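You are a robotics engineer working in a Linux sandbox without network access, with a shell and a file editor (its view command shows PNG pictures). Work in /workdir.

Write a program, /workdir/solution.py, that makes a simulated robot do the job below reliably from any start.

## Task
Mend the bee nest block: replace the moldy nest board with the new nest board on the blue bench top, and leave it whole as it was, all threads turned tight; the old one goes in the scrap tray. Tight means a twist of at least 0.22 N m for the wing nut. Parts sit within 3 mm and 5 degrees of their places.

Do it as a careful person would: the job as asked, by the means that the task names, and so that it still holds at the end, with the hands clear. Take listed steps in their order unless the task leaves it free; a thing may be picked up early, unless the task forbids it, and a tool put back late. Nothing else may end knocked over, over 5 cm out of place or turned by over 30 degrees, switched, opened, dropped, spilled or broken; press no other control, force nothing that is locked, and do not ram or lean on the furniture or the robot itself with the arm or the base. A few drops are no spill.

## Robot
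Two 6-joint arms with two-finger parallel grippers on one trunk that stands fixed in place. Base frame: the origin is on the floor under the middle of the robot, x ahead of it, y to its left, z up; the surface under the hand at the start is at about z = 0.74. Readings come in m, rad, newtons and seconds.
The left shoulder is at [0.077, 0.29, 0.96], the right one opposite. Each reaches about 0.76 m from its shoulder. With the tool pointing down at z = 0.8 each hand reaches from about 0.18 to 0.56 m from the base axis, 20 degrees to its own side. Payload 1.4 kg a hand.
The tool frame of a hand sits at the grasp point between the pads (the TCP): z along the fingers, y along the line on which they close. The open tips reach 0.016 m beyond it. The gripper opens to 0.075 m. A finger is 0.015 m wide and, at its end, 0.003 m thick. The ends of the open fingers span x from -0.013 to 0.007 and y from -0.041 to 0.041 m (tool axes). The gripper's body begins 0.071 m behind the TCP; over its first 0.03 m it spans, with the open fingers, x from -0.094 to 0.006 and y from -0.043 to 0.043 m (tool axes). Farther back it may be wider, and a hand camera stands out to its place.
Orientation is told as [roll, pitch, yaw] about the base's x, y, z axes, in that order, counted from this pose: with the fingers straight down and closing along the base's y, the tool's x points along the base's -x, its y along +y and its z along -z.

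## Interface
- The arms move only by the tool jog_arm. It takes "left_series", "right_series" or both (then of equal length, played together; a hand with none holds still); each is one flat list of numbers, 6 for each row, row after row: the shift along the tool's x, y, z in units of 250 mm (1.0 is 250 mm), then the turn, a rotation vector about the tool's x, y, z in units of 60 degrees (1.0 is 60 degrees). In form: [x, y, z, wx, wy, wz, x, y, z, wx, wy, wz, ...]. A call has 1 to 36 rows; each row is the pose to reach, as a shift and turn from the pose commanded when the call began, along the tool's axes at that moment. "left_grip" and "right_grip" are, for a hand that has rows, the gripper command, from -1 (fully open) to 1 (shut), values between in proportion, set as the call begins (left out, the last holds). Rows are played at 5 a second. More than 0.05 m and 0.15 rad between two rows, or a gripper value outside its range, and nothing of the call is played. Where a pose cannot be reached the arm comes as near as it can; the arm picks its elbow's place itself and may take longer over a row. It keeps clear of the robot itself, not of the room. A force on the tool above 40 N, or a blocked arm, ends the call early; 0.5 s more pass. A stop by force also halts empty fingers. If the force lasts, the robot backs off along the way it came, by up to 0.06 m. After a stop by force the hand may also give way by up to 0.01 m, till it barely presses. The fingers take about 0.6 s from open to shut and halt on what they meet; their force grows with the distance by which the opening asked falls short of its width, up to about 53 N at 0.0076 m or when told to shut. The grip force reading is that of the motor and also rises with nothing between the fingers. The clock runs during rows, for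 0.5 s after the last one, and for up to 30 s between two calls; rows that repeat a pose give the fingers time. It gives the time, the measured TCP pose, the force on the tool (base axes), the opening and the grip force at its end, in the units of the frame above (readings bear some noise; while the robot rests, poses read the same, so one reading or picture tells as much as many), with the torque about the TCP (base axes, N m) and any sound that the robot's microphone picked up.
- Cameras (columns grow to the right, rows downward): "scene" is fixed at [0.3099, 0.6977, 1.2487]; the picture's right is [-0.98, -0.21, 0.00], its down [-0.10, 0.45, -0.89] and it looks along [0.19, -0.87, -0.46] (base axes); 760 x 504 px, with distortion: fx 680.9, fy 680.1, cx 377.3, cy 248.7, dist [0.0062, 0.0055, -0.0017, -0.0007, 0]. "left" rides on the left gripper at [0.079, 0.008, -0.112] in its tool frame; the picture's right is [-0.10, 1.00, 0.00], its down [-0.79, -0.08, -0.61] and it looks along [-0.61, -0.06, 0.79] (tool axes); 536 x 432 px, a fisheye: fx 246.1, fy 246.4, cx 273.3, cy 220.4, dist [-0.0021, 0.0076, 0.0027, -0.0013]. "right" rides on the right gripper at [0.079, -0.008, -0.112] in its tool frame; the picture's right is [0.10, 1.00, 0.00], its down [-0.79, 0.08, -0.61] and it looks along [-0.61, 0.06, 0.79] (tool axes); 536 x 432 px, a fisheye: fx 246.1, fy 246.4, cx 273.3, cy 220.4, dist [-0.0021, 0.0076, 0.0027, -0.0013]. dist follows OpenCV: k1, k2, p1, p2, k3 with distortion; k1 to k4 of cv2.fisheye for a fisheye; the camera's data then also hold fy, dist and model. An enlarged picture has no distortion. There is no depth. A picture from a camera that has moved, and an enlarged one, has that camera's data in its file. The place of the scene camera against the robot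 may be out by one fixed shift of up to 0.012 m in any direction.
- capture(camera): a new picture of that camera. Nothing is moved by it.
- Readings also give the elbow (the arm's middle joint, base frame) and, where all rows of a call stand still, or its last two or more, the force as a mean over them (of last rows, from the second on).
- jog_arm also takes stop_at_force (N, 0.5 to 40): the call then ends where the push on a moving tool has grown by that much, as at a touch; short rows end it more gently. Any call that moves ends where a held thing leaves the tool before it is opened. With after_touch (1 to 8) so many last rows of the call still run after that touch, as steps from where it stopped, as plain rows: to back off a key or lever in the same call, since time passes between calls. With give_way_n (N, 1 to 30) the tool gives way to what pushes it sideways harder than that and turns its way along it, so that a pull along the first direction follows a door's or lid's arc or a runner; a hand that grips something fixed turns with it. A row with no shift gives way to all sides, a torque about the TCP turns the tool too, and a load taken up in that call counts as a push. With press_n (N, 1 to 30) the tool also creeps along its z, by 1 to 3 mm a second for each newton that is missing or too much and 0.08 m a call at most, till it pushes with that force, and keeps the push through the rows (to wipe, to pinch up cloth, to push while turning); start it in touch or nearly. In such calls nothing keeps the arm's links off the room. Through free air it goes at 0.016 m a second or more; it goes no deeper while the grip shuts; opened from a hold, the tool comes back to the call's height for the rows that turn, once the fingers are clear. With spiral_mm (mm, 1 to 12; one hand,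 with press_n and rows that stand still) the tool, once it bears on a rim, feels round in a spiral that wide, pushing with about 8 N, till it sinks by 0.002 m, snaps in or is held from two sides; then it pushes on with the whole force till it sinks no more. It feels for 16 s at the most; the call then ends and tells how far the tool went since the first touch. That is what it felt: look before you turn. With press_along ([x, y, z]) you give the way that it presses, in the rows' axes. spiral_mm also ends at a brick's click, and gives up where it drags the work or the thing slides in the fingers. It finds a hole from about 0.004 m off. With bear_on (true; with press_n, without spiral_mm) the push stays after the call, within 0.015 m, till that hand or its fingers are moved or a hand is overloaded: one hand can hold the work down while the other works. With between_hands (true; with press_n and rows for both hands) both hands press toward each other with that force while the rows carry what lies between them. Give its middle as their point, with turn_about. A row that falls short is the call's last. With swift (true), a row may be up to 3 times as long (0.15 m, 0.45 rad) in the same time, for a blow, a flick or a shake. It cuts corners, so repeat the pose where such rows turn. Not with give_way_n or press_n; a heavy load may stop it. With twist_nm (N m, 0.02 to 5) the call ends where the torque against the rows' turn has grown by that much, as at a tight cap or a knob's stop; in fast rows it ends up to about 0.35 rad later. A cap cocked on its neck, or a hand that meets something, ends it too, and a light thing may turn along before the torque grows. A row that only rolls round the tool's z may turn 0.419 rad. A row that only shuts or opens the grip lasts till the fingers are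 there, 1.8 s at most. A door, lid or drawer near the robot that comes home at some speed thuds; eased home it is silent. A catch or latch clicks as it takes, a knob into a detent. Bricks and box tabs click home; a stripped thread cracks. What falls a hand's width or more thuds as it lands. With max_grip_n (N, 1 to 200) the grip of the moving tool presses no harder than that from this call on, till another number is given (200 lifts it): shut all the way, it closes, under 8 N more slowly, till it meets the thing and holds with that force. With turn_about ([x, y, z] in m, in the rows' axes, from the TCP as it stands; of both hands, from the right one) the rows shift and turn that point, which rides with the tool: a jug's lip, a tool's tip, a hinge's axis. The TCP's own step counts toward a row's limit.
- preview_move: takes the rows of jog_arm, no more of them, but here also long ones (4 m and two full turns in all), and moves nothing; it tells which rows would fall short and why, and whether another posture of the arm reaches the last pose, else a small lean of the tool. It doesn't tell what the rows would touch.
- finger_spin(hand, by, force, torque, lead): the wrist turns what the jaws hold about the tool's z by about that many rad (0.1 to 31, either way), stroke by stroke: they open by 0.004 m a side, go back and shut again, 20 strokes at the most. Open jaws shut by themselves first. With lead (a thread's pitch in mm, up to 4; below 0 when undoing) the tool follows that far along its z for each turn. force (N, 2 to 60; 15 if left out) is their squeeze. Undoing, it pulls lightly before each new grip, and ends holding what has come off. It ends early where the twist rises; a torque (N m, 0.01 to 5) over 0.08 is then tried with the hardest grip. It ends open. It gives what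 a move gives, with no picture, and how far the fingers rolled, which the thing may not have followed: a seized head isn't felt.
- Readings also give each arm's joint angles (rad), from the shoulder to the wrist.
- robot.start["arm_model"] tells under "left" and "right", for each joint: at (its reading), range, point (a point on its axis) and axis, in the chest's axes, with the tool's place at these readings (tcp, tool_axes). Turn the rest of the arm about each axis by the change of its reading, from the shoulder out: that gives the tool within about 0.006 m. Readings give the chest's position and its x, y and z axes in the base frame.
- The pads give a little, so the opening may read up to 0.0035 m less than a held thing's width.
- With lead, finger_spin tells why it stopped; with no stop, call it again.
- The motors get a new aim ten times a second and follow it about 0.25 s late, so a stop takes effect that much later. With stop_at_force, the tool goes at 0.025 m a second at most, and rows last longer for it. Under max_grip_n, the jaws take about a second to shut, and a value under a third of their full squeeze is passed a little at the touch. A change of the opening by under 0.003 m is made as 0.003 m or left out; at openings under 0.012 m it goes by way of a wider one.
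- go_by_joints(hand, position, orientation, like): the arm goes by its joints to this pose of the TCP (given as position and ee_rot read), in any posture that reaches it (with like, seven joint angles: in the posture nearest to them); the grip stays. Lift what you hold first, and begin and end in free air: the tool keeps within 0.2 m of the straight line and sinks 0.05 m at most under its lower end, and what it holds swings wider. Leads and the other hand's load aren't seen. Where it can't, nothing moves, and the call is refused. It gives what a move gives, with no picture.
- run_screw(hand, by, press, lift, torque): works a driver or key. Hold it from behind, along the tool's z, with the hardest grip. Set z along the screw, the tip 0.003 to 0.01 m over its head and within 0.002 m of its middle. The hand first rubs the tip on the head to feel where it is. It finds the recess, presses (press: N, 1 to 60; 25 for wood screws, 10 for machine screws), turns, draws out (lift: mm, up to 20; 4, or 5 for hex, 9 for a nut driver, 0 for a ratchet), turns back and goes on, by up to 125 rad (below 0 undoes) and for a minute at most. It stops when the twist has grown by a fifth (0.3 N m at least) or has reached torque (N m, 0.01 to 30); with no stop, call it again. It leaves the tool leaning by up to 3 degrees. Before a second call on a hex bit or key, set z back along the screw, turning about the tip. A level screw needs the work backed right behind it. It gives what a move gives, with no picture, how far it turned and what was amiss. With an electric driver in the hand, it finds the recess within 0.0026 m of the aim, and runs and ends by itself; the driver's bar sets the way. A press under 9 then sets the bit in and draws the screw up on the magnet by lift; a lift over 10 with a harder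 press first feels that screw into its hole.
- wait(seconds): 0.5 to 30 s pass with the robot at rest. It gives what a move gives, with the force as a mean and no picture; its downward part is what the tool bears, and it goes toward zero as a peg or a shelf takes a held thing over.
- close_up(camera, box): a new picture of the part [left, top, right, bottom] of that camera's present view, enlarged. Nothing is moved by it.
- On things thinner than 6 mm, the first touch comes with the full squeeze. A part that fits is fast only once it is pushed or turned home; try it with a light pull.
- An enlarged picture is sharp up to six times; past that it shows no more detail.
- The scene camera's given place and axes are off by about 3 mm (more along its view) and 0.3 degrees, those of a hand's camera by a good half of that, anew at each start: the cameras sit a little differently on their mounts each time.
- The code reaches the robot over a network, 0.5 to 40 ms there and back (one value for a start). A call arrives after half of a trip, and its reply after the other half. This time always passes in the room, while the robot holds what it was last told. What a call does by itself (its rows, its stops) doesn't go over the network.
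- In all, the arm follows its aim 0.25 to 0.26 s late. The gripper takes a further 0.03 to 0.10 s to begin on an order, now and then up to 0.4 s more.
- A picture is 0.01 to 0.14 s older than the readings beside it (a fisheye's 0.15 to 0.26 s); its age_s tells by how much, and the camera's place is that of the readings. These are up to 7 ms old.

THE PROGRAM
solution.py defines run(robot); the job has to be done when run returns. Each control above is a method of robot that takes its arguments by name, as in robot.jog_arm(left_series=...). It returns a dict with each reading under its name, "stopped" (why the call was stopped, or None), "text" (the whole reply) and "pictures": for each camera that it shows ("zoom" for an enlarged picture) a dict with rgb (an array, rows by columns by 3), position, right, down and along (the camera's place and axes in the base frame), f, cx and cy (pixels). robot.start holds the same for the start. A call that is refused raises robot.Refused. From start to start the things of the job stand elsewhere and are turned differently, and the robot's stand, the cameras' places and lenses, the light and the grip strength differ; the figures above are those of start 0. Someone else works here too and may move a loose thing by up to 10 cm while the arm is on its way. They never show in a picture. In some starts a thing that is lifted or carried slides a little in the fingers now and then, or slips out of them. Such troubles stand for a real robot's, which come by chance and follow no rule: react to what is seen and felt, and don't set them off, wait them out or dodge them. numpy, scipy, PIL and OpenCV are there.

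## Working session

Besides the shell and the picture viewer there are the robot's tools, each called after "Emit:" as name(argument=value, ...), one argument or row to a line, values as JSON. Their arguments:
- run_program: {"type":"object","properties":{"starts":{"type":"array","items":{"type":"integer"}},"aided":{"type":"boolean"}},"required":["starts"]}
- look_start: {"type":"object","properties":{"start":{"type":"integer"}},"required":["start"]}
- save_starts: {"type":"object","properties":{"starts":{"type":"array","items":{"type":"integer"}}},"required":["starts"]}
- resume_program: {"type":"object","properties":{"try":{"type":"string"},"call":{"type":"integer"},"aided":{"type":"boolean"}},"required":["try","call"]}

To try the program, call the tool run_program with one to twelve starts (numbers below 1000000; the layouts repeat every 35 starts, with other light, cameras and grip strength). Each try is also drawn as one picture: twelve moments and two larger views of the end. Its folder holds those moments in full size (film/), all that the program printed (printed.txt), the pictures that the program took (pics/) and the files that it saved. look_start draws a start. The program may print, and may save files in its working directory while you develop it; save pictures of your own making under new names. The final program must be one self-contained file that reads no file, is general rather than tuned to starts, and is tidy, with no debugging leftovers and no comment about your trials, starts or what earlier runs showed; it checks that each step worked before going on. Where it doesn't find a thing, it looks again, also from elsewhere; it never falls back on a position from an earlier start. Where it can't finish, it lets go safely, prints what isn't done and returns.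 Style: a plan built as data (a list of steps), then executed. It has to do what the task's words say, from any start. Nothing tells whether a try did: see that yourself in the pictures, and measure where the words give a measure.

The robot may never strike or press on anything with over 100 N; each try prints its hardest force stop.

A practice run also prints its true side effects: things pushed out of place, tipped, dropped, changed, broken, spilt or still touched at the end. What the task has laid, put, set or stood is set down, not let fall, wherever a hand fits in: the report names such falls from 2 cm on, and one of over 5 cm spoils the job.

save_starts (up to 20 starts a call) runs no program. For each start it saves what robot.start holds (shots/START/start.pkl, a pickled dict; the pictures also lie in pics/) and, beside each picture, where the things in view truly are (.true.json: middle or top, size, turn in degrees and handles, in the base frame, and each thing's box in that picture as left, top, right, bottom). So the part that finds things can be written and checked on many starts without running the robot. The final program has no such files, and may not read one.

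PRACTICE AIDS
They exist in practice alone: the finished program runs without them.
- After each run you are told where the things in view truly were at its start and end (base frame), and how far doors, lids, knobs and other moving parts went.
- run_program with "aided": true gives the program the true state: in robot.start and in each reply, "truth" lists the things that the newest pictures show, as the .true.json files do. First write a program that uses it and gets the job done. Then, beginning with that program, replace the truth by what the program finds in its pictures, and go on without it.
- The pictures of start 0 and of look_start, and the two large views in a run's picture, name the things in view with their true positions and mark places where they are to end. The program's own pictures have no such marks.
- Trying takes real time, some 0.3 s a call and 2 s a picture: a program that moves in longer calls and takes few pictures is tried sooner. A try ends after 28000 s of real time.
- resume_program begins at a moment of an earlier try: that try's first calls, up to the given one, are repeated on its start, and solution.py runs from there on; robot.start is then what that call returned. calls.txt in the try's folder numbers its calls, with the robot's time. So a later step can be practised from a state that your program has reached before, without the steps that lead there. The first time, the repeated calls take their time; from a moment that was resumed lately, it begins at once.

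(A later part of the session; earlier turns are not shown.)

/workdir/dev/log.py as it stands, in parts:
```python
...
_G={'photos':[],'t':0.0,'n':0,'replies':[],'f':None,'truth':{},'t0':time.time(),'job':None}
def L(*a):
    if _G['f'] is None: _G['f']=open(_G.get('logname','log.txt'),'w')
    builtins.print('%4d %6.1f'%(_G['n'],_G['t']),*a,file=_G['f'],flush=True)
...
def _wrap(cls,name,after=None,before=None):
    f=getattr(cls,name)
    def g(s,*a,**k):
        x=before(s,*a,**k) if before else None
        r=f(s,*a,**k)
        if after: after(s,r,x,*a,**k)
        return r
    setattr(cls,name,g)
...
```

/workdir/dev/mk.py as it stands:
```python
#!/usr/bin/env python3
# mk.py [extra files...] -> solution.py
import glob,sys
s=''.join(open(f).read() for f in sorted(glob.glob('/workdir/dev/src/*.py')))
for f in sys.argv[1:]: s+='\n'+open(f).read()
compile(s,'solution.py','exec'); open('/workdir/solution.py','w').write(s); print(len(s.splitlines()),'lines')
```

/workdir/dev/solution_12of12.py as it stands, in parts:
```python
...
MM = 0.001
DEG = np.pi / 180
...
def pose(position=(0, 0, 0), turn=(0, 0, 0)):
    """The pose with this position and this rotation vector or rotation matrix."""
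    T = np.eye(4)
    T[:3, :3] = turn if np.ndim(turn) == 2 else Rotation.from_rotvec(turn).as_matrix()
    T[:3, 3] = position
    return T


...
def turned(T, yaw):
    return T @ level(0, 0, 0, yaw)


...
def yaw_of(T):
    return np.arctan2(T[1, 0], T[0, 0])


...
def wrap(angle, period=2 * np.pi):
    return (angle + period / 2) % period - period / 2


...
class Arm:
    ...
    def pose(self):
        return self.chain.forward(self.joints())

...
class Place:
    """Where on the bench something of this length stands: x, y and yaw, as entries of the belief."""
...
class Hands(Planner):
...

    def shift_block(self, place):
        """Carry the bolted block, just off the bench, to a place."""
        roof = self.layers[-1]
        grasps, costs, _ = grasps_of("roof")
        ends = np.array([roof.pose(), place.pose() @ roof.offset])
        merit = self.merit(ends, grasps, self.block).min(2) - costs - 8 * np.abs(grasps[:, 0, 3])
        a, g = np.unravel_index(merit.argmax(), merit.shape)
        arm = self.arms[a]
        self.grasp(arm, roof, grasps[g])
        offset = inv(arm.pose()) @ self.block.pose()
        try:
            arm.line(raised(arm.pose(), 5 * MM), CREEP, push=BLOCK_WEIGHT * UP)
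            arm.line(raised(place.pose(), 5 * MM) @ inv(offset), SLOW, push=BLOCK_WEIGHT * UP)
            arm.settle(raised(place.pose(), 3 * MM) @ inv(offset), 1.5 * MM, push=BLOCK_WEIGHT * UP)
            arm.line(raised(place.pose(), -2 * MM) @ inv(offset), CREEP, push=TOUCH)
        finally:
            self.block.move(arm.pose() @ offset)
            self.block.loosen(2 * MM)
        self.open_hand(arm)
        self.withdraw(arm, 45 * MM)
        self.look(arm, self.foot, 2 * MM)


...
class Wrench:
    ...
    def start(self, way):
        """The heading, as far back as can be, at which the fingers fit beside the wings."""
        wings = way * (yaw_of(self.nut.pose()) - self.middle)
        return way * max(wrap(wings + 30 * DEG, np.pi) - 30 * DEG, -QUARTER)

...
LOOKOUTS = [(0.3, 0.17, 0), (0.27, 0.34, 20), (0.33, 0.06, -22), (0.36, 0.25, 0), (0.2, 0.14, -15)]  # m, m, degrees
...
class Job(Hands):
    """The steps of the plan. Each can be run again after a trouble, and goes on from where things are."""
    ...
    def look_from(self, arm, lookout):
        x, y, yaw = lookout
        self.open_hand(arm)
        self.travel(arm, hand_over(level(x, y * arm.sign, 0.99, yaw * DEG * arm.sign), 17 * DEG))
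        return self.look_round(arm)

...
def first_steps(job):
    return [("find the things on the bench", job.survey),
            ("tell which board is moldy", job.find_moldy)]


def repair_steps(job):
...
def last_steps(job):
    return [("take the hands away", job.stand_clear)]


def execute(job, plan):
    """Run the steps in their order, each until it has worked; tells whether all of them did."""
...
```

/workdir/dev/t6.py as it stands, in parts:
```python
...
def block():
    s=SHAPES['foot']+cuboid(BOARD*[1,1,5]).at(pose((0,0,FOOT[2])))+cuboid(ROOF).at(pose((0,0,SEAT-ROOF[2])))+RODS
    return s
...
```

```bash
cd /workdir/dev && cat log.py; cat x6.py; cat src/g_plan.py; tail -n 80 /workdir/runs/028_start147/calls.txt | cut -c1-150
```

```text
# ---- development logging (never part of the final program)
import sys, pickle, time, traceback, builtins
np.set_printoptions(precision=1,suppress=True,linewidth=220)
_G={'photos':[],'t':0.0,'n':0,'replies':[],'f':None,'truth':{},'t0':time.time(),'job':None}
def L(*a):
    if _G['f'] is None: _G['f']=open(_G.get('logname','log.txt'),'w')
    builtins.print('%4d %6.1f'%(_G['n'],_G['t']),*a,file=_G['f'],flush=True)
def print(*a):
    L('##',*a)
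    e=sys.exc_info()[1]
    if e is not None and not isinstance(e,Trouble): L('EXC',traceback.format_exc()[-900:])
    if not str(a[0]).startswith('done'): builtins.print('%d %.0fs'%(_G['n'],_G['t']),*a)
    if not _G.get('replay'): pickle.dump(_G['replies'],open('replies.pkl','wb')); pickle.dump(_G['photos'],open('photos.pkl','wb'))
class _Rec:
    def __init__(s,r): s.r=r; s.Refused=r.Refused; s.start=r.start; _G['replies'].append(('start',{},r.start))
    def __getattr__(s,name):
        def call(**k):
            try: rep=getattr(s.r,name)(**k)
            except s.r.Refused as e:
                _G['replies'].append((name,k,str(e))); L('REFUSED',name,e); raise
            _G['n']+=1; _G['t']=rep.get('t',_G['t'])
            slim={a:b for a,b in rep.items() if a!='pictures'}
            slim['pictures']={c:{**{a:b for a,b in p.items() if a!='rgb'},'sum':int(np.asarray(p['rgb'],np.int64).sum())} for c,p in rep.get('pictures',{}).items()}
            _G['replies'].append((name,k,slim))
            if rep.get('truth'): _G['truth']=rep['truth']
            if rep.get('stopped'): L('STOP',rep['stopped'][:150])
            for l in rep.get('text','').split('\n'):
                if any(w in l for w in('sound','hear','thud','click','crack')): L('SOUND',l[:150])
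            return rep
        return call
def _fmt(T): return '(%.1f %.1f %.1f | %.1f t%.1f)'%(*(T[:3,3]*1e3),yaw_of(T)/DEG,tilt_of(T)/DEG)
def _true(thing):
    key={'foot':'foot','board':'nest board','roof':'roof','nut':'wing nut','toppled':'wing nut','tray':'scrap tray'}[thing.kind]
    if thing.base is None: return ''
    c=carry(thing.pose(),[[0,0,(ROD_TOP if thing.kind=='foot' else thing.size[2])/2]])[0]
    T=[t for t in _G['truth'] if key in t['name'] and 'centre' in t]
    if not T: return ''
    t=min(T,key=lambda t:np.linalg.norm(t['centre']-c))
    return 'TRUE d%s yaw %.0f tilt %s'%((t['centre']-c)*1e3,wrap((t['yaw']+(0 if thing.kind=='nut' else 90))*DEG-yaw_of(thing.pose()),np.pi)/DEG,t['tilt'])
def _wrap(cls,name,after=None,before=None):
    f=getattr(cls,name)
    def g(s,*a,**k):
        x=before(s,*a,**k) if before else None
        r=f(s,*a,**k)
        if after: after(s,r,x,*a,**k)
        return r
    setattr(cls,name,g)
_fs=fit_shape
def fit_shape(picture,shape,guess,spread):
    r=_fs(picture,shape,guess,spread); _G.setdefault('fits',[]).append((r,picture,shape,guess)); return r
def _fit_after(s,r,x,arm,thing,T,spread,*a,**k):
    F=[f for f in _G['fits'] if f[0]]; b=max(F,key=lambda f:f[0].quality,default=None)
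    L('   fit',thing.name+'~'*(thing.kind=='toppled'),arm.side[0],*(('q %.2f'%b[0].quality,'d',as_six(inv(b[3])@b[0].pose)*1e3,'sd',np.sqrt(np.diag(b[0].covariance))*1e3) if b else ['none']),'' if r else 'FAILED')
    if 'hook' in _G: _G['hook'](s,arm,thing,T,spread,b,r)
_wrap(Scene,'fit',_fit_after,lambda s,*a,**k:_G.__setitem__('fits',[]))
_wrap(Scene,'learn',lambda s,r,x,arm,thing,fit:L('   learn',_fmt(thing.pose()),_true(thing),'' if r else 'REJECTED'))
_wrap(Scene,'gauge_held',lambda s,r,x,p,*a:L('  held',p.name,'moved',as_six(inv(x)@p.offset)*1e3,'w %.1f'%(p.base.opening*1e3),_fmt(p.pose()),_true(p)),lambda s,p,*a:p.offset)
_wrap(Scene,'gauge_nut',lambda s,r,x,arm,n,**k:L('  nut rise %.2f'%((n.offset[2,3]-SEAT)*1e3),'yaw %.0f'%(yaw_of(n.pose())/DEG),_true(n)))
_wrap(Scene,'shades',lambda s,r,x,arm:L('shades',np.round(r*100)))
_wrap(Arm,'find_fingers',lambda s,r,x:L('fingers',s.side,r,s.belief.mean[s.mount]*1e3))
_wrap(Arm,'line',lambda s,r,x,goal,*a,**k:L('    line',s.side[0],'go',x,'err',twist(goal,s.pose())*1e3),lambda s,goal,*a,**k:twist(s.pose(),goal)[:3]*1e3)
_wrap(Arm,'dip',lambda s,r,x,d:L('    dip %.1f went'%(d*1e3),twist(x,s.pose())*1e3),lambda s,d:s.pose())
_wrap(Arm,'grip',lambda s,r,x,o:L('    grip %.0f -> %.1f'%(o*1e3,s.opening*1e3),'F',_G['replies'][-1][2].get(s.side+'_gripper_force'),'moved',twist(x,s.pose())*1e3),lambda s,o:s.pose())
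_wrap(Hands,'travel',lambda s,r,x,arm,goal:L('  travel',arm.side[0],_fmt(arm.pose()),'err',twist(goal,arm.pose())*1e3))
def _lu(s,r,x,p,aim):
    arm=p.base; land=inv(s.block.pose())@arm.chain.forward(arm.dipped(r))@p.offset
    L('  line_up calls',_G['n']-x,'drop %.1f'%(r*1e3),'aim',aim*1e3,'landing',_fmt(land))
_wrap(Hands,'line_up',_lu,lambda s,*a:_G['n'])
_wrap(Planner,'best_transfer',lambda s,r,x,p,*a,**k:L(' transfer',p.name,'%.2f'%r[0],*((r[1].side,'grasp',_fmt(r[2]),_fmt(r[3])) if r[1] else ())))
_wrap(Planner,'best_spot',lambda s,r,x,p,*a,**k:L(' spot',p.name,'%.2f'%r[0],r[1].side,'grasp',_fmt(r[2]),_fmt(r[3])))
_wrap(Planner,'best_drag',lambda s,r,x,n:L(' drag',n.name,r[0].side,'grasp',_fmt(r[1]),_fmt(n.pose()),'->',_fmt(r[2])))
_wrap(Planner,'best_work_pose',lambda s,r,x:L(' work pose',_fmt(s.block.pose()),_fmt(r),'%.2f'%s.work_merit(r)))
_wrap(Wrench,'turn',lambda s,r,x,h,pace,push,**k:L('  turn %.0f -> %.0f'%(x/DEG,s.heading()/DEG),'push',push,'T %.2f'%s.arm.twist,'w %.1f'%(s.arm.opening*1e3),'err',twist(s.tool(s.heading(),s.rise()),s.arm.pose())*1e3,'' if r else 'TWIST'),lambda s,*a,**k:s.heading())
_wrap(Wrench,'comes_free',lambda s,r,x:L('  free?',r,'%.1f'%((s.arm.pose()[2,3]-x)*1e3)),lambda s:s.arm.pose()[2,3])
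def _photo(s,r,x,*a,**k):
    j=_G['job']; _G['photos'].append(dict(k=len(_G['replies'])-1,side=s.side,camera=s.camera(),tool=s.pose(),opening=s.opening,whole=not a,things={t.name:(t.kind,t.pose(),t.base is j.block,t.base in j.arms) for t in j.known()}))
_wrap(Arm,'photo',_photo)
_wrap(Scene,'spot',lambda s,r,x,arm,t,v:L(' spot?',t.name,arm.side,r,_fmt(t.pose()) if r else '',_true(t) if r else ''))
_wrap(Scene,'spot_on_rods',lambda s,r,x,arm,t:L(' on rods?',t.name,r,_fmt(t.pose()),_true(t)))
_wrap(Scene,'lose',lambda s,r,x,t:L(' lose',t.name,_fmt(x),'->',_fmt(t.pose()),'block' if t.base is s.block else ''),lambda s,t:t.pose())
_wrap(Job,'__init__',lambda s,r,x,robot:_G.__setitem__('job',s))
_run=run
def run(robot):
    try: _run(_Rec(robot))
    except Exception:
        print('CRASH',traceback.format_exc()[-700:])
    print('end real %.0f s'%(time.time()-_G['t0']))
# ---- practice only: stand a nut close by the block and see the program fetch it
def _plant(job, nut, rng):
    B = job.block.pose(); side = np.sign((inv(B) @ [0, 0, 0, 1])[1]); old = nut.pose()
    grasps = np.array([hand_over(level(0, 0, PINCH_HEIGHT, 0), lean * DEG) for lean in (9, -15, 22, -28, 32, 40)])
    grasps = np.array([level(0, 0, 0, y * DEG) @ g for g in grasps for y in (0, 60, 90, 120, 180, 240, 270, 300)])
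    here = job.merit(old[None], grasps, nut.base, NARROW)
    for _ in range(30):
        d = rng.uniform(14, 28) * MM; where = rng.choice(['near', 'near', 'near', 'end', 'far'])
        p = {'near': (rng.uniform(-.09, .09), side * (.05 + d)), 'far': (rng.uniform(-.09, .09), -side * (.055 + d)), 'end': (rng.choice([-1, 1]) * (.095 + d), rng.uniform(-.04, .04))}[where]
        Ts = np.array([B @ level(*p, 0, y * DEG) for y in range(0, 360, 15)])
        if job.clearance(Ts[:1, :3, 3] + [0, 0, .008], nut.base)[0] < .012: continue
        m = np.minimum(here, job.merit(Ts, grasps, nut.base, NARROW)).clip(None, .4)
        m = m + rng.uniform(0, .05, m.shape)
        a, g, t = np.unravel_index(m.argmax(), m.shape)
        if m[a, g, t] > .25: break
    else: raise Trouble('no plant')
    arm = job.arms[a]; job.close_on(arm, nut, grasps[g], NARROW); job.failed_grasps.pop(); job.withdraw(arm, .04)
    nut.attach(arm, inv(grasps[g])); job.travel(arm, raised(Ts[t] @ grasps[g], .04)); arm.line(Ts[t] @ grasps[g]); arm.line(raised(Ts[t] @ grasps[g], -.002), CREEP, push=TOUCH)
    arm.relax(); arm.grip(NARROW); job.withdraw(arm, .06)
    job.put(nut, Ts[t], .01); nut.missing = True
    job.open_hand(arm); job.travel(arm, hand_over(level(0.3, 0.17 * arm.sign, 0.99, 0), 17 * DEG)); job.recover()
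    L('PLANTED', where, '%.0f' % (d * 1e3), _fmt(nut.pose()), nut.kind, _true(nut)); print('planted', where, '%.0f' % (d * 1e3), nut.kind)
def _fetch(job, nut):
    w = Wrench(job, nut); job.fetch_nut(w); job.lay_down(nut, w.ways_to_hold())
def _run(robot):
    job = Job(robot); rng = np.random.default_rng(int(robot.start['left_position'][0] * 1e6))
    if not execute(job, first_steps(job)): return
    nut = job.nuts[0]
    if execute(job, repair_steps(job)[:2]):
        for k in range(4):
            if not execute(job, [('plant', _plant, job, nut, rng)]): break
            if not execute(job, [('fetch', _fetch, job, nut)]): break
            L('RESULT', _fmt(nut.pose()), _true(nut)); print('fetched', _true(nut))
    execute(job, last_steps(job))


# ---------------------------------------------------------------- choosing grasps, places and paths

PINCH = 12 * MM
PINCH_HEIGHT = 8 * MM
SWEEP = 98 * DEG
NARROW = NUT[0] + 16 * MM
NO_WAY = (-1, None, None, None)


def hand_over(T, lean=0.0, back=0.0):
    """The tool's pose with the fingers pinching at T, `back` of it toward the camera, and leaning that way."""
    return T @ pose((-back, 0, 0), (0, -lean, 0)) @ pose(turn=TOOL_DOWN) @ pose((0, 0, -PINCH))


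def grasps_of(kind):
    """Poses of the tool in a part's frame, what each costs, and which let the camera see the rods' foot."""
    if kind == "toppled":
        ways = np.array([(flip, lean, (np.cos(flip) - lean + 0.14) * 6 * MM)
                         for flip in (0, np.pi) for lean in np.array([9, -15, 22]) * DEG])
    elif kind == "nut":
        ways = lattice([0, np.pi], np.array([6, 10, 14, 20, 32, -15]) * DEG, [0]).reshape(-1, 3)
    else:
        ways = lattice([0, np.pi], np.array([0, 8, 16, 24]) * DEG, np.array([0, 15, 30, 42]) * MM).reshape(-1, 3)
    _, lean, back = ways.T
    tools = np.array([hand_over(level(0, 0, PINCH_HEIGHT, flip), *way) for flip, *way in ways])
    costs = 0.6 * np.abs(lean - 9 * DEG)
    if kind in ("nut", "toppled"):
        return tools, costs, np.full(len(tools), True)
    return tools, costs + 5 * np.abs(back - 18 * MM), (back >= 0.1 * lean - 14 * MM) & (back >= 0.17 * (lean - 8 * DEG))


def footprint(size):
    return lattice(np.linspace(-0.5, 0.5, 7), np.linspace(-0.5, 0.5, 4), [0]).reshape(-1, 3) * size


class Planner(Scene):
    """A merit of 1 means ample reach and room, one of 0 that there is none left."""

    def __init__(self, robot):
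        super().__init__(robot)
        self.failed_grasps = []

    def headroom(self, T, place):
        """How far a part or the fingertips rise from a pose to be clear of the place where it is."""
        return np.maximum(BENCH_Z + ROD_TOP + 16 * MM - T[..., 2, 3], 45 * MM) if place is self.block else 40 * MM

    def merit(self, poses, grasps, place=None, opening=FULL_OPENING):
        """The merit of holding a part, for each arm, grasp and pose; `place` is what it rests on."""
        above = poses.copy()
        above[:, 2, 3] += self.headroom(poses, place)
        tools = np.array([poses, above])[:, None] @ grasps[:, None]
        reach = np.array([arm.slack(tools).min(0) for arm in self.arms]) / 0.15
        hand = hand_points(opening)
        gap, worth = np.full(reach.shape[1:], -1.0), (reach > 0).any(0)
        points, tips = carry(tools[0][worth], hand), hand[:, 2] > -20 * MM
        around = self.clearance(points, place)
        around = np.where(tips, np.maximum(around, 1.5 * MM + 0.1 * around), around - 10 * MM)
        over_bench = points[..., 2] - BENCH_Z + np.where(tips, 15 * MM, -3 * MM)
        gap[worth] = np.minimum(around, over_bench).min(-1).clip(None, 15 * MM)
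        for tool in self.failed_grasps:
            gap[worth] -= 12 * MM * (np.abs(points - carry(tool, hand)).max((1, 2)) < 10 * MM)
        return np.minimum(reach, gap / (15 * MM)).clip(-1, 1)

    def ways_to_hold(self, part, threading=False):
        """The grasps of a part where it is now, with the merit and the cost of each for each arm."""
        if part.base in self.arms:
            return inv(part.offset)[None], np.where([[arm is part.base] for arm in self.arms], 1.0, -9.0), np.zeros(1)
        grasps, costs, sighted = grasps_of(part.kind)
        merit = self.merit(part.pose()[None], grasps, part.base)[..., 0]
        keep = (merit > 0).any(0) & (sighted | (not threading))
        return grasps[keep], merit[:, keep], costs[keep]

    def ways_onward(self, part, targets, place):
        """Like ways_to_hold, for a part at the best of the targets."""
        grasps, costs, sighted = grasps_of(part.kind)
        return grasps, self.merit(targets, grasps, place).max(2) - 9 * (~sighted & (place is self.block)), costs

    def best_transfer(self, part, targets, place):
        """The merit, arm, grasp and target of the best way to take a part to one of the targets."""
        grasps, at_source, costs = self.ways_to_hold(part, place is self.block)
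        if not len(grasps):
            return NO_WAY
        merit = np.minimum(at_source[..., None], self.merit(targets, grasps, place))
        a, g, t = np.unravel_index((merit - costs[:, None] - 0.002 * np.arange(len(targets))).argmax(), merit.shape)
        return merit[a, g, t], self.arms[a], grasps[g], targets[t]

    def free_spots(self, part, margin):
        """Poses on the bare bench with a margin round the part, the nearest ones first."""
        ground = footprint(np.maximum(part.size, BOARD[1]))
        cells = GRID[::5, ::5][self.map.room[::5, ::5] > BOARD[1] / 2 + margin / 2]
        spots = np.array([pose(cell) @ turn for cell in cells for turn in ANY_TURN])
        spots = spots[on_grid(self.map.room, carry(spots, ground)).min(1) > margin / 2]
        place = part.base if isinstance(part.base, Place) and part.base is not self.block else None
        spots = spots[self.clearance(carry(spots, ground + [0, 0, 8 * MM]), place).min(1) > margin]
        return spots[np.argsort(np.linalg.norm(spots[:, :2, 3] - part.pose()[:2, 3], axis=1), kind="stable")]

    def best_spot(self, part, onward=None):
        """Like best_transfer, to a free spot from which the part can be taken again in one of the `onward` ways."""
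        grasps, at_source, costs = self.ways_to_hold(part)
        best = NO_WAY
        for margin, worth in ((32 * MM, 1.0), (20 * MM, 0.6)) if len(grasps) else ():
            spots = self.free_spots(part, margin)
            for first in range(0, len(spots), 60):
                some = spots[first:first + 60]
                score = np.minimum(at_source[..., None], self.merit(some, grasps)) - costs[:, None]
                if onward and score.max() > best[0]:
                    later, at_end, later_costs = onward
                    back = np.minimum(at_end[..., None], self.merit(some, later)) - later_costs[:, None]
                    score = np.minimum(score, back.max((0, 1))) + 0.05 * score
                a, g, t = np.unravel_index(score.argmax(), score.shape)
                far = np.linalg.norm(some[:, :2, 3] - part.pose()[:2, 3], axis=1)
                value = min(score[a, g, t], worth) - 0.5 * far[t]
                if value > best[0] and score[a, g, t] > -0.1:
                    best = (value, self.arms[a], grasps[g], some[t])
                if best[0] > min(worth, at_source.max()) - 0.5 * far[-1] - 0.1:
                    break
        if best[1] is None:
            raise Trouble(f"there is no free spot within reach for {part.name}")
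        return best

    def ease(self, nut, poses, place):
        """How well a nut could be taken at each of these poses."""
        grasps, costs, _ = grasps_of(nut.kind)
        return (self.merit(poses, grasps, place) - costs[:, None]).max((0, 1))

    def best_drag(self, nut):
        """The arm, grasp and end pose for drawing a nut along the bench, pinched from any side."""
        grasps = np.array([hand_over(level(0, 0, PINCH_HEIGHT, yaw * DEG), lean * DEG)
                           for lean in (9, -15, 22, -28, 32, 40) for yaw in range(0, 360, 15)])
        shifts = [level(0, 0, 0, way * DEG)[:3, 0] * far * MM for far in (40, 70) for way in range(0, 360, 30)]
        ways = np.array([[pose(shift * share) @ nut.pose() for share in (0.4, 0.7, 1)] for shift in shifts])
        room = np.minimum(self.clearance(ways[..., :3, 3] + [0, 0, 8 * MM], nut.base),
                          on_grid(self.map.room, ways[..., :3, 3]))
        ends = ways[:, -1]
        worth = self.ease(nut, ends, nut.base) + 10 * room[:, -1].clip(None, 0.1) - 9 * (room.min(1) < 15 * MM)
        merit = self.merit(np.array([nut.pose(), *ends]), grasps, nut.base, NARROW)
        merit = np.minimum(merit[..., :1], merit[..., 1:]) + 0.15 * grasps[:, None, 2, 2] ** 2
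        a, g, e = np.unravel_index((merit + 0.5 * worth).argmax(), merit.shape)
        if merit[a, g, e] < -0.3 or worth[e] < -2:
            raise Trouble(f"no hand can get at {nut.name}")
        return self.arms[a], grasps[g], ends[e]

    def best_wrench(self, rod):
        """The merit, arm, grasp and middle heading for turning a nut that sits at this pose."""
        grasps, costs, _ = (ways[:4] for ways in grasps_of("nut"))
        choices = []
        for arm in self.arms:
            middle = arm.chain.bearing(rod)
            poses = np.array([level(*rod[:3, 3] + [0, 0, rise], middle + turn)
                              for turn in np.linspace(-SWEEP, SWEEP, 7) for rise in (0, 30 * MM)])
            merits = (arm.slack(poses @ grasps[:, None]).min(1) / 0.15).clip(-1, 1.5)
            choices += [(merit - cost, arm, grasp, middle) for merit, cost, grasp in zip(merits, costs, grasps)]
        return max(choices, key=lambda choice: choice[0])

    def work_merit(self, T):
        """How well the arms could work on the block if it stood at a pose."""
        nuts = min(self.best_wrench(T @ nut.seat)[0] for nut in self.nuts)
        if nuts < 0:
            return nuts
        grasps, costs, sighted = grasps_of("board")
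        boards = self.merit((T @ self.new.seat)[None], grasps, self.block)[..., 0] - costs
        return min(nuts, boards[:, sighted].max() + 0.1, boards.max(1).min() + 0.5)

    def best_work_pose(self):
        """The pose nearest to the block's own, with a free way to it, at which it is well within reach."""
        here = self.block.pose()
        shifts = lattice(np.arange(-14, 5), np.arange(-10, 11), [0]).reshape(-1, 3) * 10 * MM
        best = (self.work_merit(here) + 0.3, here)
        for shift in shifts[np.argsort(np.linalg.norm(shifts, axis=1), kind="stable")][1:]:
            if best[0] > 0.8:
                break
            way = np.array([pose(shift * share) @ here for share in (0.5, 1)])
            points = carry(way, footprint(FOOT) + [0, 0, 8 * MM])
            if on_grid(self.map.room, points).min() > 8 * MM and self.clearance(points, self.block).min() > 22 * MM:
                best = max(best, (self.work_merit(way[1]) - 0.001, way[1]), key=lambda choice: choice[0])
        return best[1]

    def aloft(self, arm, T, height):
        """The posture at or above a height over a pose, drawn in toward the shoulder as far as need be."""
        T = raised(T, max(height - T[2, 3], 0))
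        inward = unit((arm.chain.points[0] - T[:3, 3]) * [1, 1, 0])
        poses = np.array([pose(inward * step) @ T for step in np.arange(20) * 10 * MM])
        return arm.chain.inverse(poses[(arm.slack(poses) > 0.03).argmax()])

    def best_trail(self, arm, goal):
        """Postures that lead to a pose, as low as is clear of everything."""
        start, end = arm.joints(), arm.chain.inverse(goal)
        if arm.slack(goal) < -0.08:
            raise Trouble(f"the {arm.side} arm cannot reach there")
        points = hand_points(arm.opening)
        for thing in self.known():
            if thing.base is arm:
                points = np.vstack([points, carry(thing.offset, footprint(thing.size))])
        best = (-np.inf, None)
        for height in (None, 0.81, 0.85, 0.89, 0.92, 0.95, 0.98):
            stops = [start, *(self.aloft(arm, T, height) for T in (arm.pose(), goal) if height), end]
            if np.isnan(stops).any():
                continue
            trail = np.vstack([np.linspace(a, b, 25) for a, b in zip(stops, stops[1:])])
            tools = arm.chain.forward(trail)
            swept = carry(tools, points)
            gap = np.minimum(self.clearance(swept), swept[..., 2] - BENCH_Z).min(1)
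            gone = np.append(0, np.cumsum(strides(tools)))
            wanted = np.minimum(gap[0] + 0.15 * gone, gap[-1] + 0.15 * (gone[-1] - gone)).clip(None, 25 * MM)
            best = max(best, ((gap - wanted).min(), trail), key=lambda choice: choice[0])
            if best[0] > -3 * MM:
                break
        return best[1]
830 1349.3 s jog_arm
831 1349.3 s close_up
832 1350.9 s jog_arm
833 1352.2 s jog_arm
834 1353.5 s jog_arm
835 1354.8 s jog_arm
836 1356.2 s jog_arm
837 1357.7 s jog_arm
838 1359.2 s jog_arm
839 1360.7 s jog_arm
840 1362.3 s jog_arm
841 1363.8 s jog_arm
842 1365.3 s jog_arm
843 1366.8 s jog_arm
844 1367.8 s jog_arm
845 1369.1 s jog_arm
846 1369.1 s close_up
847 1371.4 s jog_arm
848 1375.4 s jog_arm
849 1379.8 s jog_arm
850 1379.8 s close_up
851 1380.0 s close_up
852 1382.8 s jog_arm
853 1382.8 s close_up
854 1384.3 s jog_arm
855 1385.6 s jog_arm
856 1386.9 s jog_arm
857 1388.2 s jog_arm
858 1389.5 s jog_arm
859 1391.1 s jog_arm
860 1392.6 s jog_arm
861 1394.1 s jog_arm
862 1395.1 s jog_arm
863 1396.4 s jog_arm
864 1396.4 s close_up
865 1398.7 s jog_arm
866 1403.3 s jog_arm
867 1407.5 s jog_arm
868 1407.5 s close_up
869 1407.7 s close_up
870 1410.6 s jog_arm
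871 1410.6 s close_up
872 1412.1 s jog_arm
873 1413.4 s jog_arm
874 1414.7 s jog_arm
875 1416.0 s jog_arm
876 1417.7 s jog_arm
877 1419.2 s jog_arm
878 1420.7 s jog_arm
879 1422.2 s jog_arm
880 1423.1 s jog_arm
881 1424.5 s jog_arm
882 1424.5 s close_up
883 1426.8 s jog_arm
884 1430.7 s jog_arm
885 1435.4 s jog_arm
886 1435.4 s close_up
887 1437.5 s jog_arm
888 1437.5 s close_up
889 1439.5 s jog_arm
890 1439.6 s close_up
891 1441.2 s jog_arm
892 1442.5 s jog_arm
893 1444.2 s jog_arm
894 1445.9 s jog_arm
895 1447.5 s jog_arm
896 1449.0 s jog_arm
897 1450.7 s jog_arm
898 1452.0 s jog_arm
899 1454.4 s jog_arm
900 1454.4 s close_up
901 1459.2 s jog_arm
902 1462.2 s jog_arm
903 1462.2 s capture
904 1462.9 s close_up
905 1463.8 s close_up
906 1464.0 s close_up
907 1464.9 s jog_arm
908 1465.8 s jog_arm
909 1468.7 s jog_arm
```

```bash
cd /workdir/dev && cp -r src src_bak6 && cat > x7.py <<'EOF'
# ---- practice only: how exactly the block is put back
def _roof_truth(job):
    T = [t for t in _G['truth'] if t['name'].startswith('roof') and 'centre' in t]
    return np.array([*T[0]['centre'][:2], T[0]['yaw'] * DEG]) if T else np.full(3, np.nan)
def _xyw(T): return np.array([*T[:2, 3], yaw_of(T)])
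def _tell(job, first, what):
    b = _xyw(job.block.pose()) - _xyw(job.home.pose()); t = _roof_truth(job) - first
    loc = lambda v: np.array([*(job.home.pose()[:2, :2].T @ v[:2]) * 1e3, wrap(v[2]) / DEG])
    L('ERR', what, 'believed', loc(b), 'true', loc(t), 'diff', loc(t - b))
_wrap(Hands, 'shift_block', lambda s, r, x, p: _tell(s, _G['first'], 'home' if p is s.home else 'away'))
def _run(robot):
    job = Job(robot); rng = np.random.default_rng(int(robot.start['left_position'][0] * 1e6))
    if not execute(job, first_steps(job)): return
    _G['first'] = _roof_truth(job)
    execute(job, repair_steps(job)[:1]); work = job.block.pose()
    for k in range(3):
        goal = pose((*rng.uniform(-8 * MM, 8 * MM, 2), 0)) @ turned(work, rng.uniform(-4, 4) * DEG)
        execute(job, [('away', job.shift_block, Place(job.belief, goal))])
        for arm in job.arms: job.look_from(arm, LOOKOUTS[k])
        execute(job, [('home', job.return_block)]); _tell(job, _G['first'], 'FINAL')
    execute(job, last_steps(job))
EOF
python3 mk.py log.py x7.py
```

```text
2152 lines
```

Emit:
run_program(
  starts=[141,145,147,148,150,143],
  aided=true,
)

```text
start 141: the program ran to its end; ended at 213 s after 148 calls; force stops 0; side effects: none; picture: runs/029_start141/film.png
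truly, at the start (base frame, m): nest board middle [0.405, 0.085, 0.769], turned -30.0 degrees; nest board middle [0.405, 0.085, 0.784], turned -30.0 degrees; nest board middle [0.376, 0.272, 0.747], turned 116.0 degrees; nest board middle [0.405, 0.085, 0.814], turned -30.0 degrees; nest board middle [0.405, 0.085, 0.829], turned -30.0 degrees; roof board middle [0.405, 0.085, 0.845], turned -30.0 degrees; wing nut middle [0.376, 0.035, 0.862], turned -30.0 degrees; wing nut middle [0.434, 0.135, 0.862], turned -30.0 degrees; moldy nest board middle [0.405, 0.085, 0.799], turned -30.0 degrees; scrap tray top [0.394, -0.133, 0.744], turned -94.0 degrees; nest block foot middle [0.405, 0.085, 0.804], turned -30.0 degrees; scrap tray middle [0.394, -0.133, 0.751], turned -94.0 degrees; escape cone middle [0.27, -0.35, 0.766], turned -90.0 degrees; escape cone middle [0.27, -0.42, 0.766], turned -90.0 degrees
truly, at the end (base frame, m): nest board middle [0.405, 0.087, 0.769], turned -30.0 degrees; nest board middle [0.405, 0.087, 0.784], turned -30.0 degrees; nest board middle [0.376, 0.272, 0.747], turned 116.0 degrees; nest board middle [0.405, 0.087, 0.814], turned -30.0 degrees; nest board middle [0.405, 0.087, 0.829], turned -30.0 degrees; roof board middle [0.405, 0.087, 0.845], turned -30.0 degrees; wing nut middle [0.376, 0.036, 0.862], turned -30.0 degrees; wing nut middle [0.433, 0.137, 0.862], turned -30.0 degrees; moldy nest board middle [0.405, 0.087, 0.799], turned -30.0 degrees; scrap tray top [0.394, -0.133, 0.744], turned -94.0 degrees; escape cone middle [0.27, -0.42, 0.766], turned -90.0 degrees; escape cone middle [0.27, -0.35, 0.766], turned -90.0 degrees; short batten middle [0.457, -0.43, 0.749], turned 0.0 degrees; short batten middle [0.457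, -0.377, 0.749], turned 0.0 degrees; frame feeder middle [0.5, 0.582, 0.795], turned -90.0 degrees; mini hive roof middle [0.32, 0.7, 0.755], turned -90.0 degrees
148 213s end real 276 s

start 145: the program ran to its end; ended at 250 s after 166 calls; force stops 0; side effects: none; picture: runs/029_start145/film.png
truly, at the start (base frame, m): nest board middle [0.505, 0.085, 0.769], turned -30.0 degrees; nest board middle [0.505, 0.085, 0.784], turned -30.0 degrees; nest board middle [0.509, 0.301, 0.747], turned 117.0 degrees; nest board middle [0.505, 0.085, 0.814], turned -30.0 degrees; nest board middle [0.505, 0.085, 0.829], turned -30.0 degrees; roof board middle [0.505, 0.085, 0.845], turned -30.0 degrees; wing nut middle [0.476, 0.035, 0.862], turned -30.0 degrees; wing nut middle [0.534, 0.135, 0.862], turned -30.0 degrees; moldy nest board middle [0.505, 0.085, 0.799], turned -30.0 degrees; scrap tray top [0.454, -0.112, 0.744], turned -95.0 degrees; scrap tray middle [0.454, -0.112, 0.751], turned -95.0 degrees; nest block foot middle [0.505, 0.085, 0.804], turned -30.0 degrees; escape cone middle [0.37, -0.35, 0.766], turned -90.0 degrees
truly, at the end (base frame, m): nest board middle [0.506, 0.085, 0.769], turned -30.0 degrees; nest board middle [0.506, 0.085, 0.784], turned -30.0 degrees; nest board middle [0.509, 0.301, 0.747], turned 117.0 degrees; nest board middle [0.506, 0.085, 0.814], turned -30.0 degrees; nest board middle [0.506, 0.085, 0.829], turned -30.0 degrees; roof board middle [0.506, 0.085, 0.845], turned -30.0 degrees; wing nut middle [0.477, 0.035, 0.862], turned -30.0 degrees; wing nut middle [0.535, 0.136, 0.862], turned -30.0 degrees; moldy nest board middle [0.506, 0.085, 0.799], turned -30.0 degrees; scrap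 tray top [0.454, -0.112, 0.744], turned -95.0 degrees; escape cone middle [0.37, -0.42, 0.766], turned -90.0 degrees; escape cone middle [0.37, -0.35, 0.766], turned -90.0 degrees; long batten middle [0.347, -0.735, 0.749], turned -90.0 degrees; short batten middle [0.557, -0.43, 0.749], turned 0.0 degrees
166 250s end real 307 s

start 147: the program ran to its end; ended at 189 s after 128 calls; force stops 0; side effects: none; picture: runs/029_start147/film.png
truly, at the start (base frame, m): nest board middle [0.405, -0.015, 0.769], turned -30.0 degrees; nest board middle [0.405, -0.015, 0.784], turned -30.0 degrees; nest board middle [0.419, 0.199, 0.747], turned 138.0 degrees; nest board middle [0.405, -0.015, 0.814], turned -30.0 degrees; nest board middle [0.405, -0.015, 0.829], turned -30.0 degrees; roof board middle [0.405, -0.015, 0.845], turned -30.0 degrees; wing nut middle [0.376, -0.065, 0.862], turned -30.0 degrees; wing nut middle [0.434, 0.035, 0.862], turned -30.0 degrees; moldy nest board middle [0.405, -0.015, 0.799], turned -30.0 degrees; scrap tray top [0.355, -0.292, 0.744], turned -77.0 degrees; scrap tray middle [0.355, -0.292, 0.751], turned -77.0 degrees; nest block foot middle [0.405, -0.015, 0.804], turned -30.0 degrees; escape cone middle [0.27, -0.45, 0.766], turned -90.0 degrees; escape cone middle [0.27, -0.52, 0.766], turned -90.0 degrees; leaflet middle [0.667, 0.062, 0.873], turned -99.0 degrees; short batten middle [0.457, -0.477, 0.749], turned 0.0 degrees
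truly, at the end (base frame, m): nest board middle [0.406, -0.016, 0.769], turned -30.0 degrees; nest board middle [0.406, -0.016, 0.784], turned -30.0 degrees; nest board middle [0.419, 0.199, 0.747], turned 138.0 degrees; nest board middle [0.406, -0.016, 0.814], turned -30.0 degrees; nest board middle [0.406, -0.016, 0.829], turned -30.0 degrees; roof board middle [0.406, -0.016, 0.845], turned -30.0 degrees; wing nut middle [0.377, -0.067, 0.862], turned -30.0 degrees; wing nut middle [0.435, 0.034, 0.862], turned -30.0 degrees; moldy nest board middle [0.406, -0.016, 0.799], turned -30.0 degrees; scrap tray top [0.355, -0.292, 0.744], turned -77.0 degrees; escape cone middle [0.27, -0.45, 0.766], turned -90.0 degrees; escape cone middle [0.27, -0.52, 0.766], turned -90.0 degrees; scrap tray middle [0.355, -0.292, 0.751], turned -77.0 degrees; mini hive roof middle [0.32, 0.6, 0.755], turned -90.0 degrees; frame feeder middle [0.5, 0.482, 0.795], turned -90.0 degrees; short batten middle [0.457, -0.477, 0.749], turned 0.0 degrees
128 189s end real 233 s

start 148: the program ran to its end; ended at 216 s after 150 calls; force stops 0; side effects: none; picture: runs/029_start148/film.png
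truly, at the start (base frame, m): nest board middle [0.405, 0.035, 0.769], turned -30.0 degrees; nest board middle [0.405, 0.035, 0.784], turned -30.0 degrees; nest board middle [0.349, 0.294, 0.747], turned 95.0 degrees; nest board middle [0.405, 0.035, 0.814], turned -30.0 degrees; nest board middle [0.405, 0.035, 0.829], turned -30.0 degrees; roof board middle [0.405, 0.035, 0.845], turned -30.0 degrees; wing nut middle [0.376, -0.015, 0.862], turned -30.0 degrees; wing nut middle [0.434, 0.085, 0.862], turned -30.0 degrees; moldy nest board middle [0.405, 0.035, 0.799], turned -30.0 degrees; scrap tray top [0.439, -0.235, 0.744], turned -97.0 degrees; nest block foot middle [0.405, 0.035, 0.804], turned -30.0 degrees; scrap tray middle [0.439, -0.235, 0.751], turned -97.0 degrees; escape cone middle [0.27, -0.4, 0.766], turned -90.0 degrees
truly, at the end (base frame, m): nest board middle [0.404, 0.036, 0.769], turned -30.0 degrees; nest board middle [0.404, 0.036, 0.784], turned -30.0 degrees; nest board middle [0.349, 0.294, 0.747], turned 95.0 degrees; nest board middle [0.404, 0.036, 0.814], turned -30.0 degrees; nest board middle [0.404, 0.036, 0.829], turned -30.0 degrees; roof board middle [0.404, 0.036, 0.845], turned -30.0 degrees; wing nut middle [0.375, -0.014, 0.862], turned -30.0 degrees; wing nut middle [0.433, 0.087, 0.862], turned -30.0 degrees; moldy nest board middle [0.404, 0.036, 0.799], turned -30.0 degrees; scrap tray top [0.439, -0.235, 0.744], turned -97.0 degrees; escape cone middle [0.27, -0.4, 0.766], turned -90.0 degrees; escape cone middle [0.27, -0.47, 0.766], turned -90.0 degrees; short batten middle [0.457, -0.427, 0.749], turned 0.0 degrees; short batten middle [0.457, -0.48, 0.749], turned 0.0 degrees; mini hive roof middle [0.32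, 0.65, 0.755], turned -90.0 degrees; scrap tray middle [0.439, -0.235, 0.751], turned -97.0 degrees
150 216s end real 269 s

start 150: the program ran to its end; ended at 264 s after 187 calls; force stops 0; side effects: none; picture: runs/029_start150/film.png
truly, at the start (base frame, m): nest board middle [0.455, -0.065, 0.769], turned -30.0 degrees; nest board middle [0.455, -0.065, 0.784], turned -30.0 degrees; nest board middle [0.459, 0.123, 0.747], turned -101.0 degrees; nest board middle [0.455, -0.065, 0.814], turned -30.0 degrees; nest board middle [0.455, -0.065, 0.829], turned -30.0 degrees; roof board middle [0.455, -0.065, 0.845], turned -30.0 degrees; wing nut middle [0.426, -0.115, 0.862], turned -30.0 degrees; wing nut middle [0.484, -0.015, 0.862], turned -30.0 degrees; moldy nest board middle [0.455, -0.065, 0.799], turned -30.0 degrees; scrap tray top [0.463, -0.318, 0.744], turned -110.0 degrees; scrap tray middle [0.463, -0.318, 0.751], turned -110.0 degrees; nest block foot middle [0.455, -0.065, 0.804], turned -30.0 degrees; escape cone middle [0.32, -0.5, 0.766], turned -90.0 degrees; escape cone middle [0.32, -0.57, 0.766], turned -90.0 degrees; short batten middle [0.507, -0.527, 0.749], turned 0.0 degrees
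truly, at the end (base frame, m): nest board middle [0.454, -0.065, 0.769], turned -30.0 degrees; nest board middle [0.454, -0.065, 0.784], turned -30.0 degrees; nest board middle [0.459, 0.123, 0.747], turned -101.0 degrees; nest board middle [0.454, -0.065, 0.814], turned -30.0 degrees; nest board middle [0.454, -0.065, 0.829], turned -30.0 degrees; roof board middle [0.454, -0.065, 0.845], turned -30.0 degrees; wing nut middle [0.425, -0.115, 0.862], turned -30.0 degrees; wing nut middle [0.483, -0.015, 0.862], turned -30.0 degrees; moldy nest board middle [0.454, -0.065, 0.799], turned -30.0 degrees; scrap tray top [0.463, -0.318, 0.744], turned -110.0 degrees; escape cone middle [0.32, -0.5, 0.766], turned -90.0 degrees; escape cone middle [0.32, -0.57, 0.766], turned -90.0 degrees; mini hive roof middle [0.37, 0.55, 0.755], turned -90.0 degrees; scrap tray middle [0.463, -0.318, 0.751], turned -110.0 degrees; short batten middle [0.507, -0.527, 0.749], turned 0.0 degrees; mini frame middle [0.55, 0.477, 0.795], turned -90.0 degrees
74 101s trying to home: the right arm stopped short: stopped in row 6 (right hand): the held thing left the tool; the commanded pose is now the measured one
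187 264s end real 336 s

start 143: the program ran to its end; ended at 213 s after 149 calls; force stops 0; side effects: none; picture: runs/029_start143/film.png
truly, at the start (base frame, m): nest board middle [0.455, 0.135, 0.769], turned -30.0 degrees; nest board middle [0.455, 0.135, 0.784], turned -30.0 degrees; nest board middle [0.436, 0.335, 0.747], turned 127.0 degrees; nest board middle [0.455, 0.135, 0.814], turned -30.0 degrees; nest board middle [0.455, 0.135, 0.829], turned -30.0 degrees; roof board middle [0.455, 0.135, 0.845], turned -30.0 degrees; wing nut middle [0.426, 0.085, 0.862], turned -30.0 degrees; wing nut middle [0.484, 0.185, 0.862], turned -30.0 degrees; moldy nest board middle [0.455, 0.135, 0.799], turned -30.0 degrees; scrap tray top [0.484, -0.138, 0.744], turned -92.0 degrees; nest block foot middle [0.455, 0.135, 0.804], turned -30.0 degrees; scrap tray middle [0.484, -0.138, 0.751], turned -92.0 degrees; escape cone middle [0.32, -0.3, 0.766], turned -90.0 degrees; escape cone middle [0.32, -0.37, 0.766], turned -90.0 degrees
truly, at the end (base frame, m): nest board middle [0.455, 0.137, 0.769], turned -30.0 degrees; nest board middle [0.455, 0.137, 0.784], turned -30.0 degrees; nest board middle [0.436, 0.335, 0.747], turned 127.0 degrees; nest board middle [0.455, 0.137, 0.814], turned -30.0 degrees; nest board middle [0.455, 0.137, 0.829], turned -30.0 degrees; roof board middle [0.455, 0.137, 0.845], turned -30.0 degrees; wing nut middle [0.426, 0.087, 0.862], turned -30.0 degrees; wing nut middle [0.483, 0.188, 0.862], turned -30.0 degrees; moldy nest board middle [0.455, 0.137, 0.799], turned -30.0 degrees; scrap tray top [0.484, -0.138, 0.744], turned -92.0 degrees; escape cone middle [0.32, -0.37, 0.766], turned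 -90.0 degrees; escape cone middle [0.32, -0.3, 0.766], turned -90.0 degrees; long batten middle [0.297, -0.685, 0.749], turned -90.0 degrees; short batten middle [0.507, -0.38, 0.749], turned 0.0 degrees; long batten middle [0.35, -0.685, 0.749], turned -90.0 degrees; short batten middle [0.507, -0.327, 0.749], turned 0.0 degrees
149 213s end real 256 s
```

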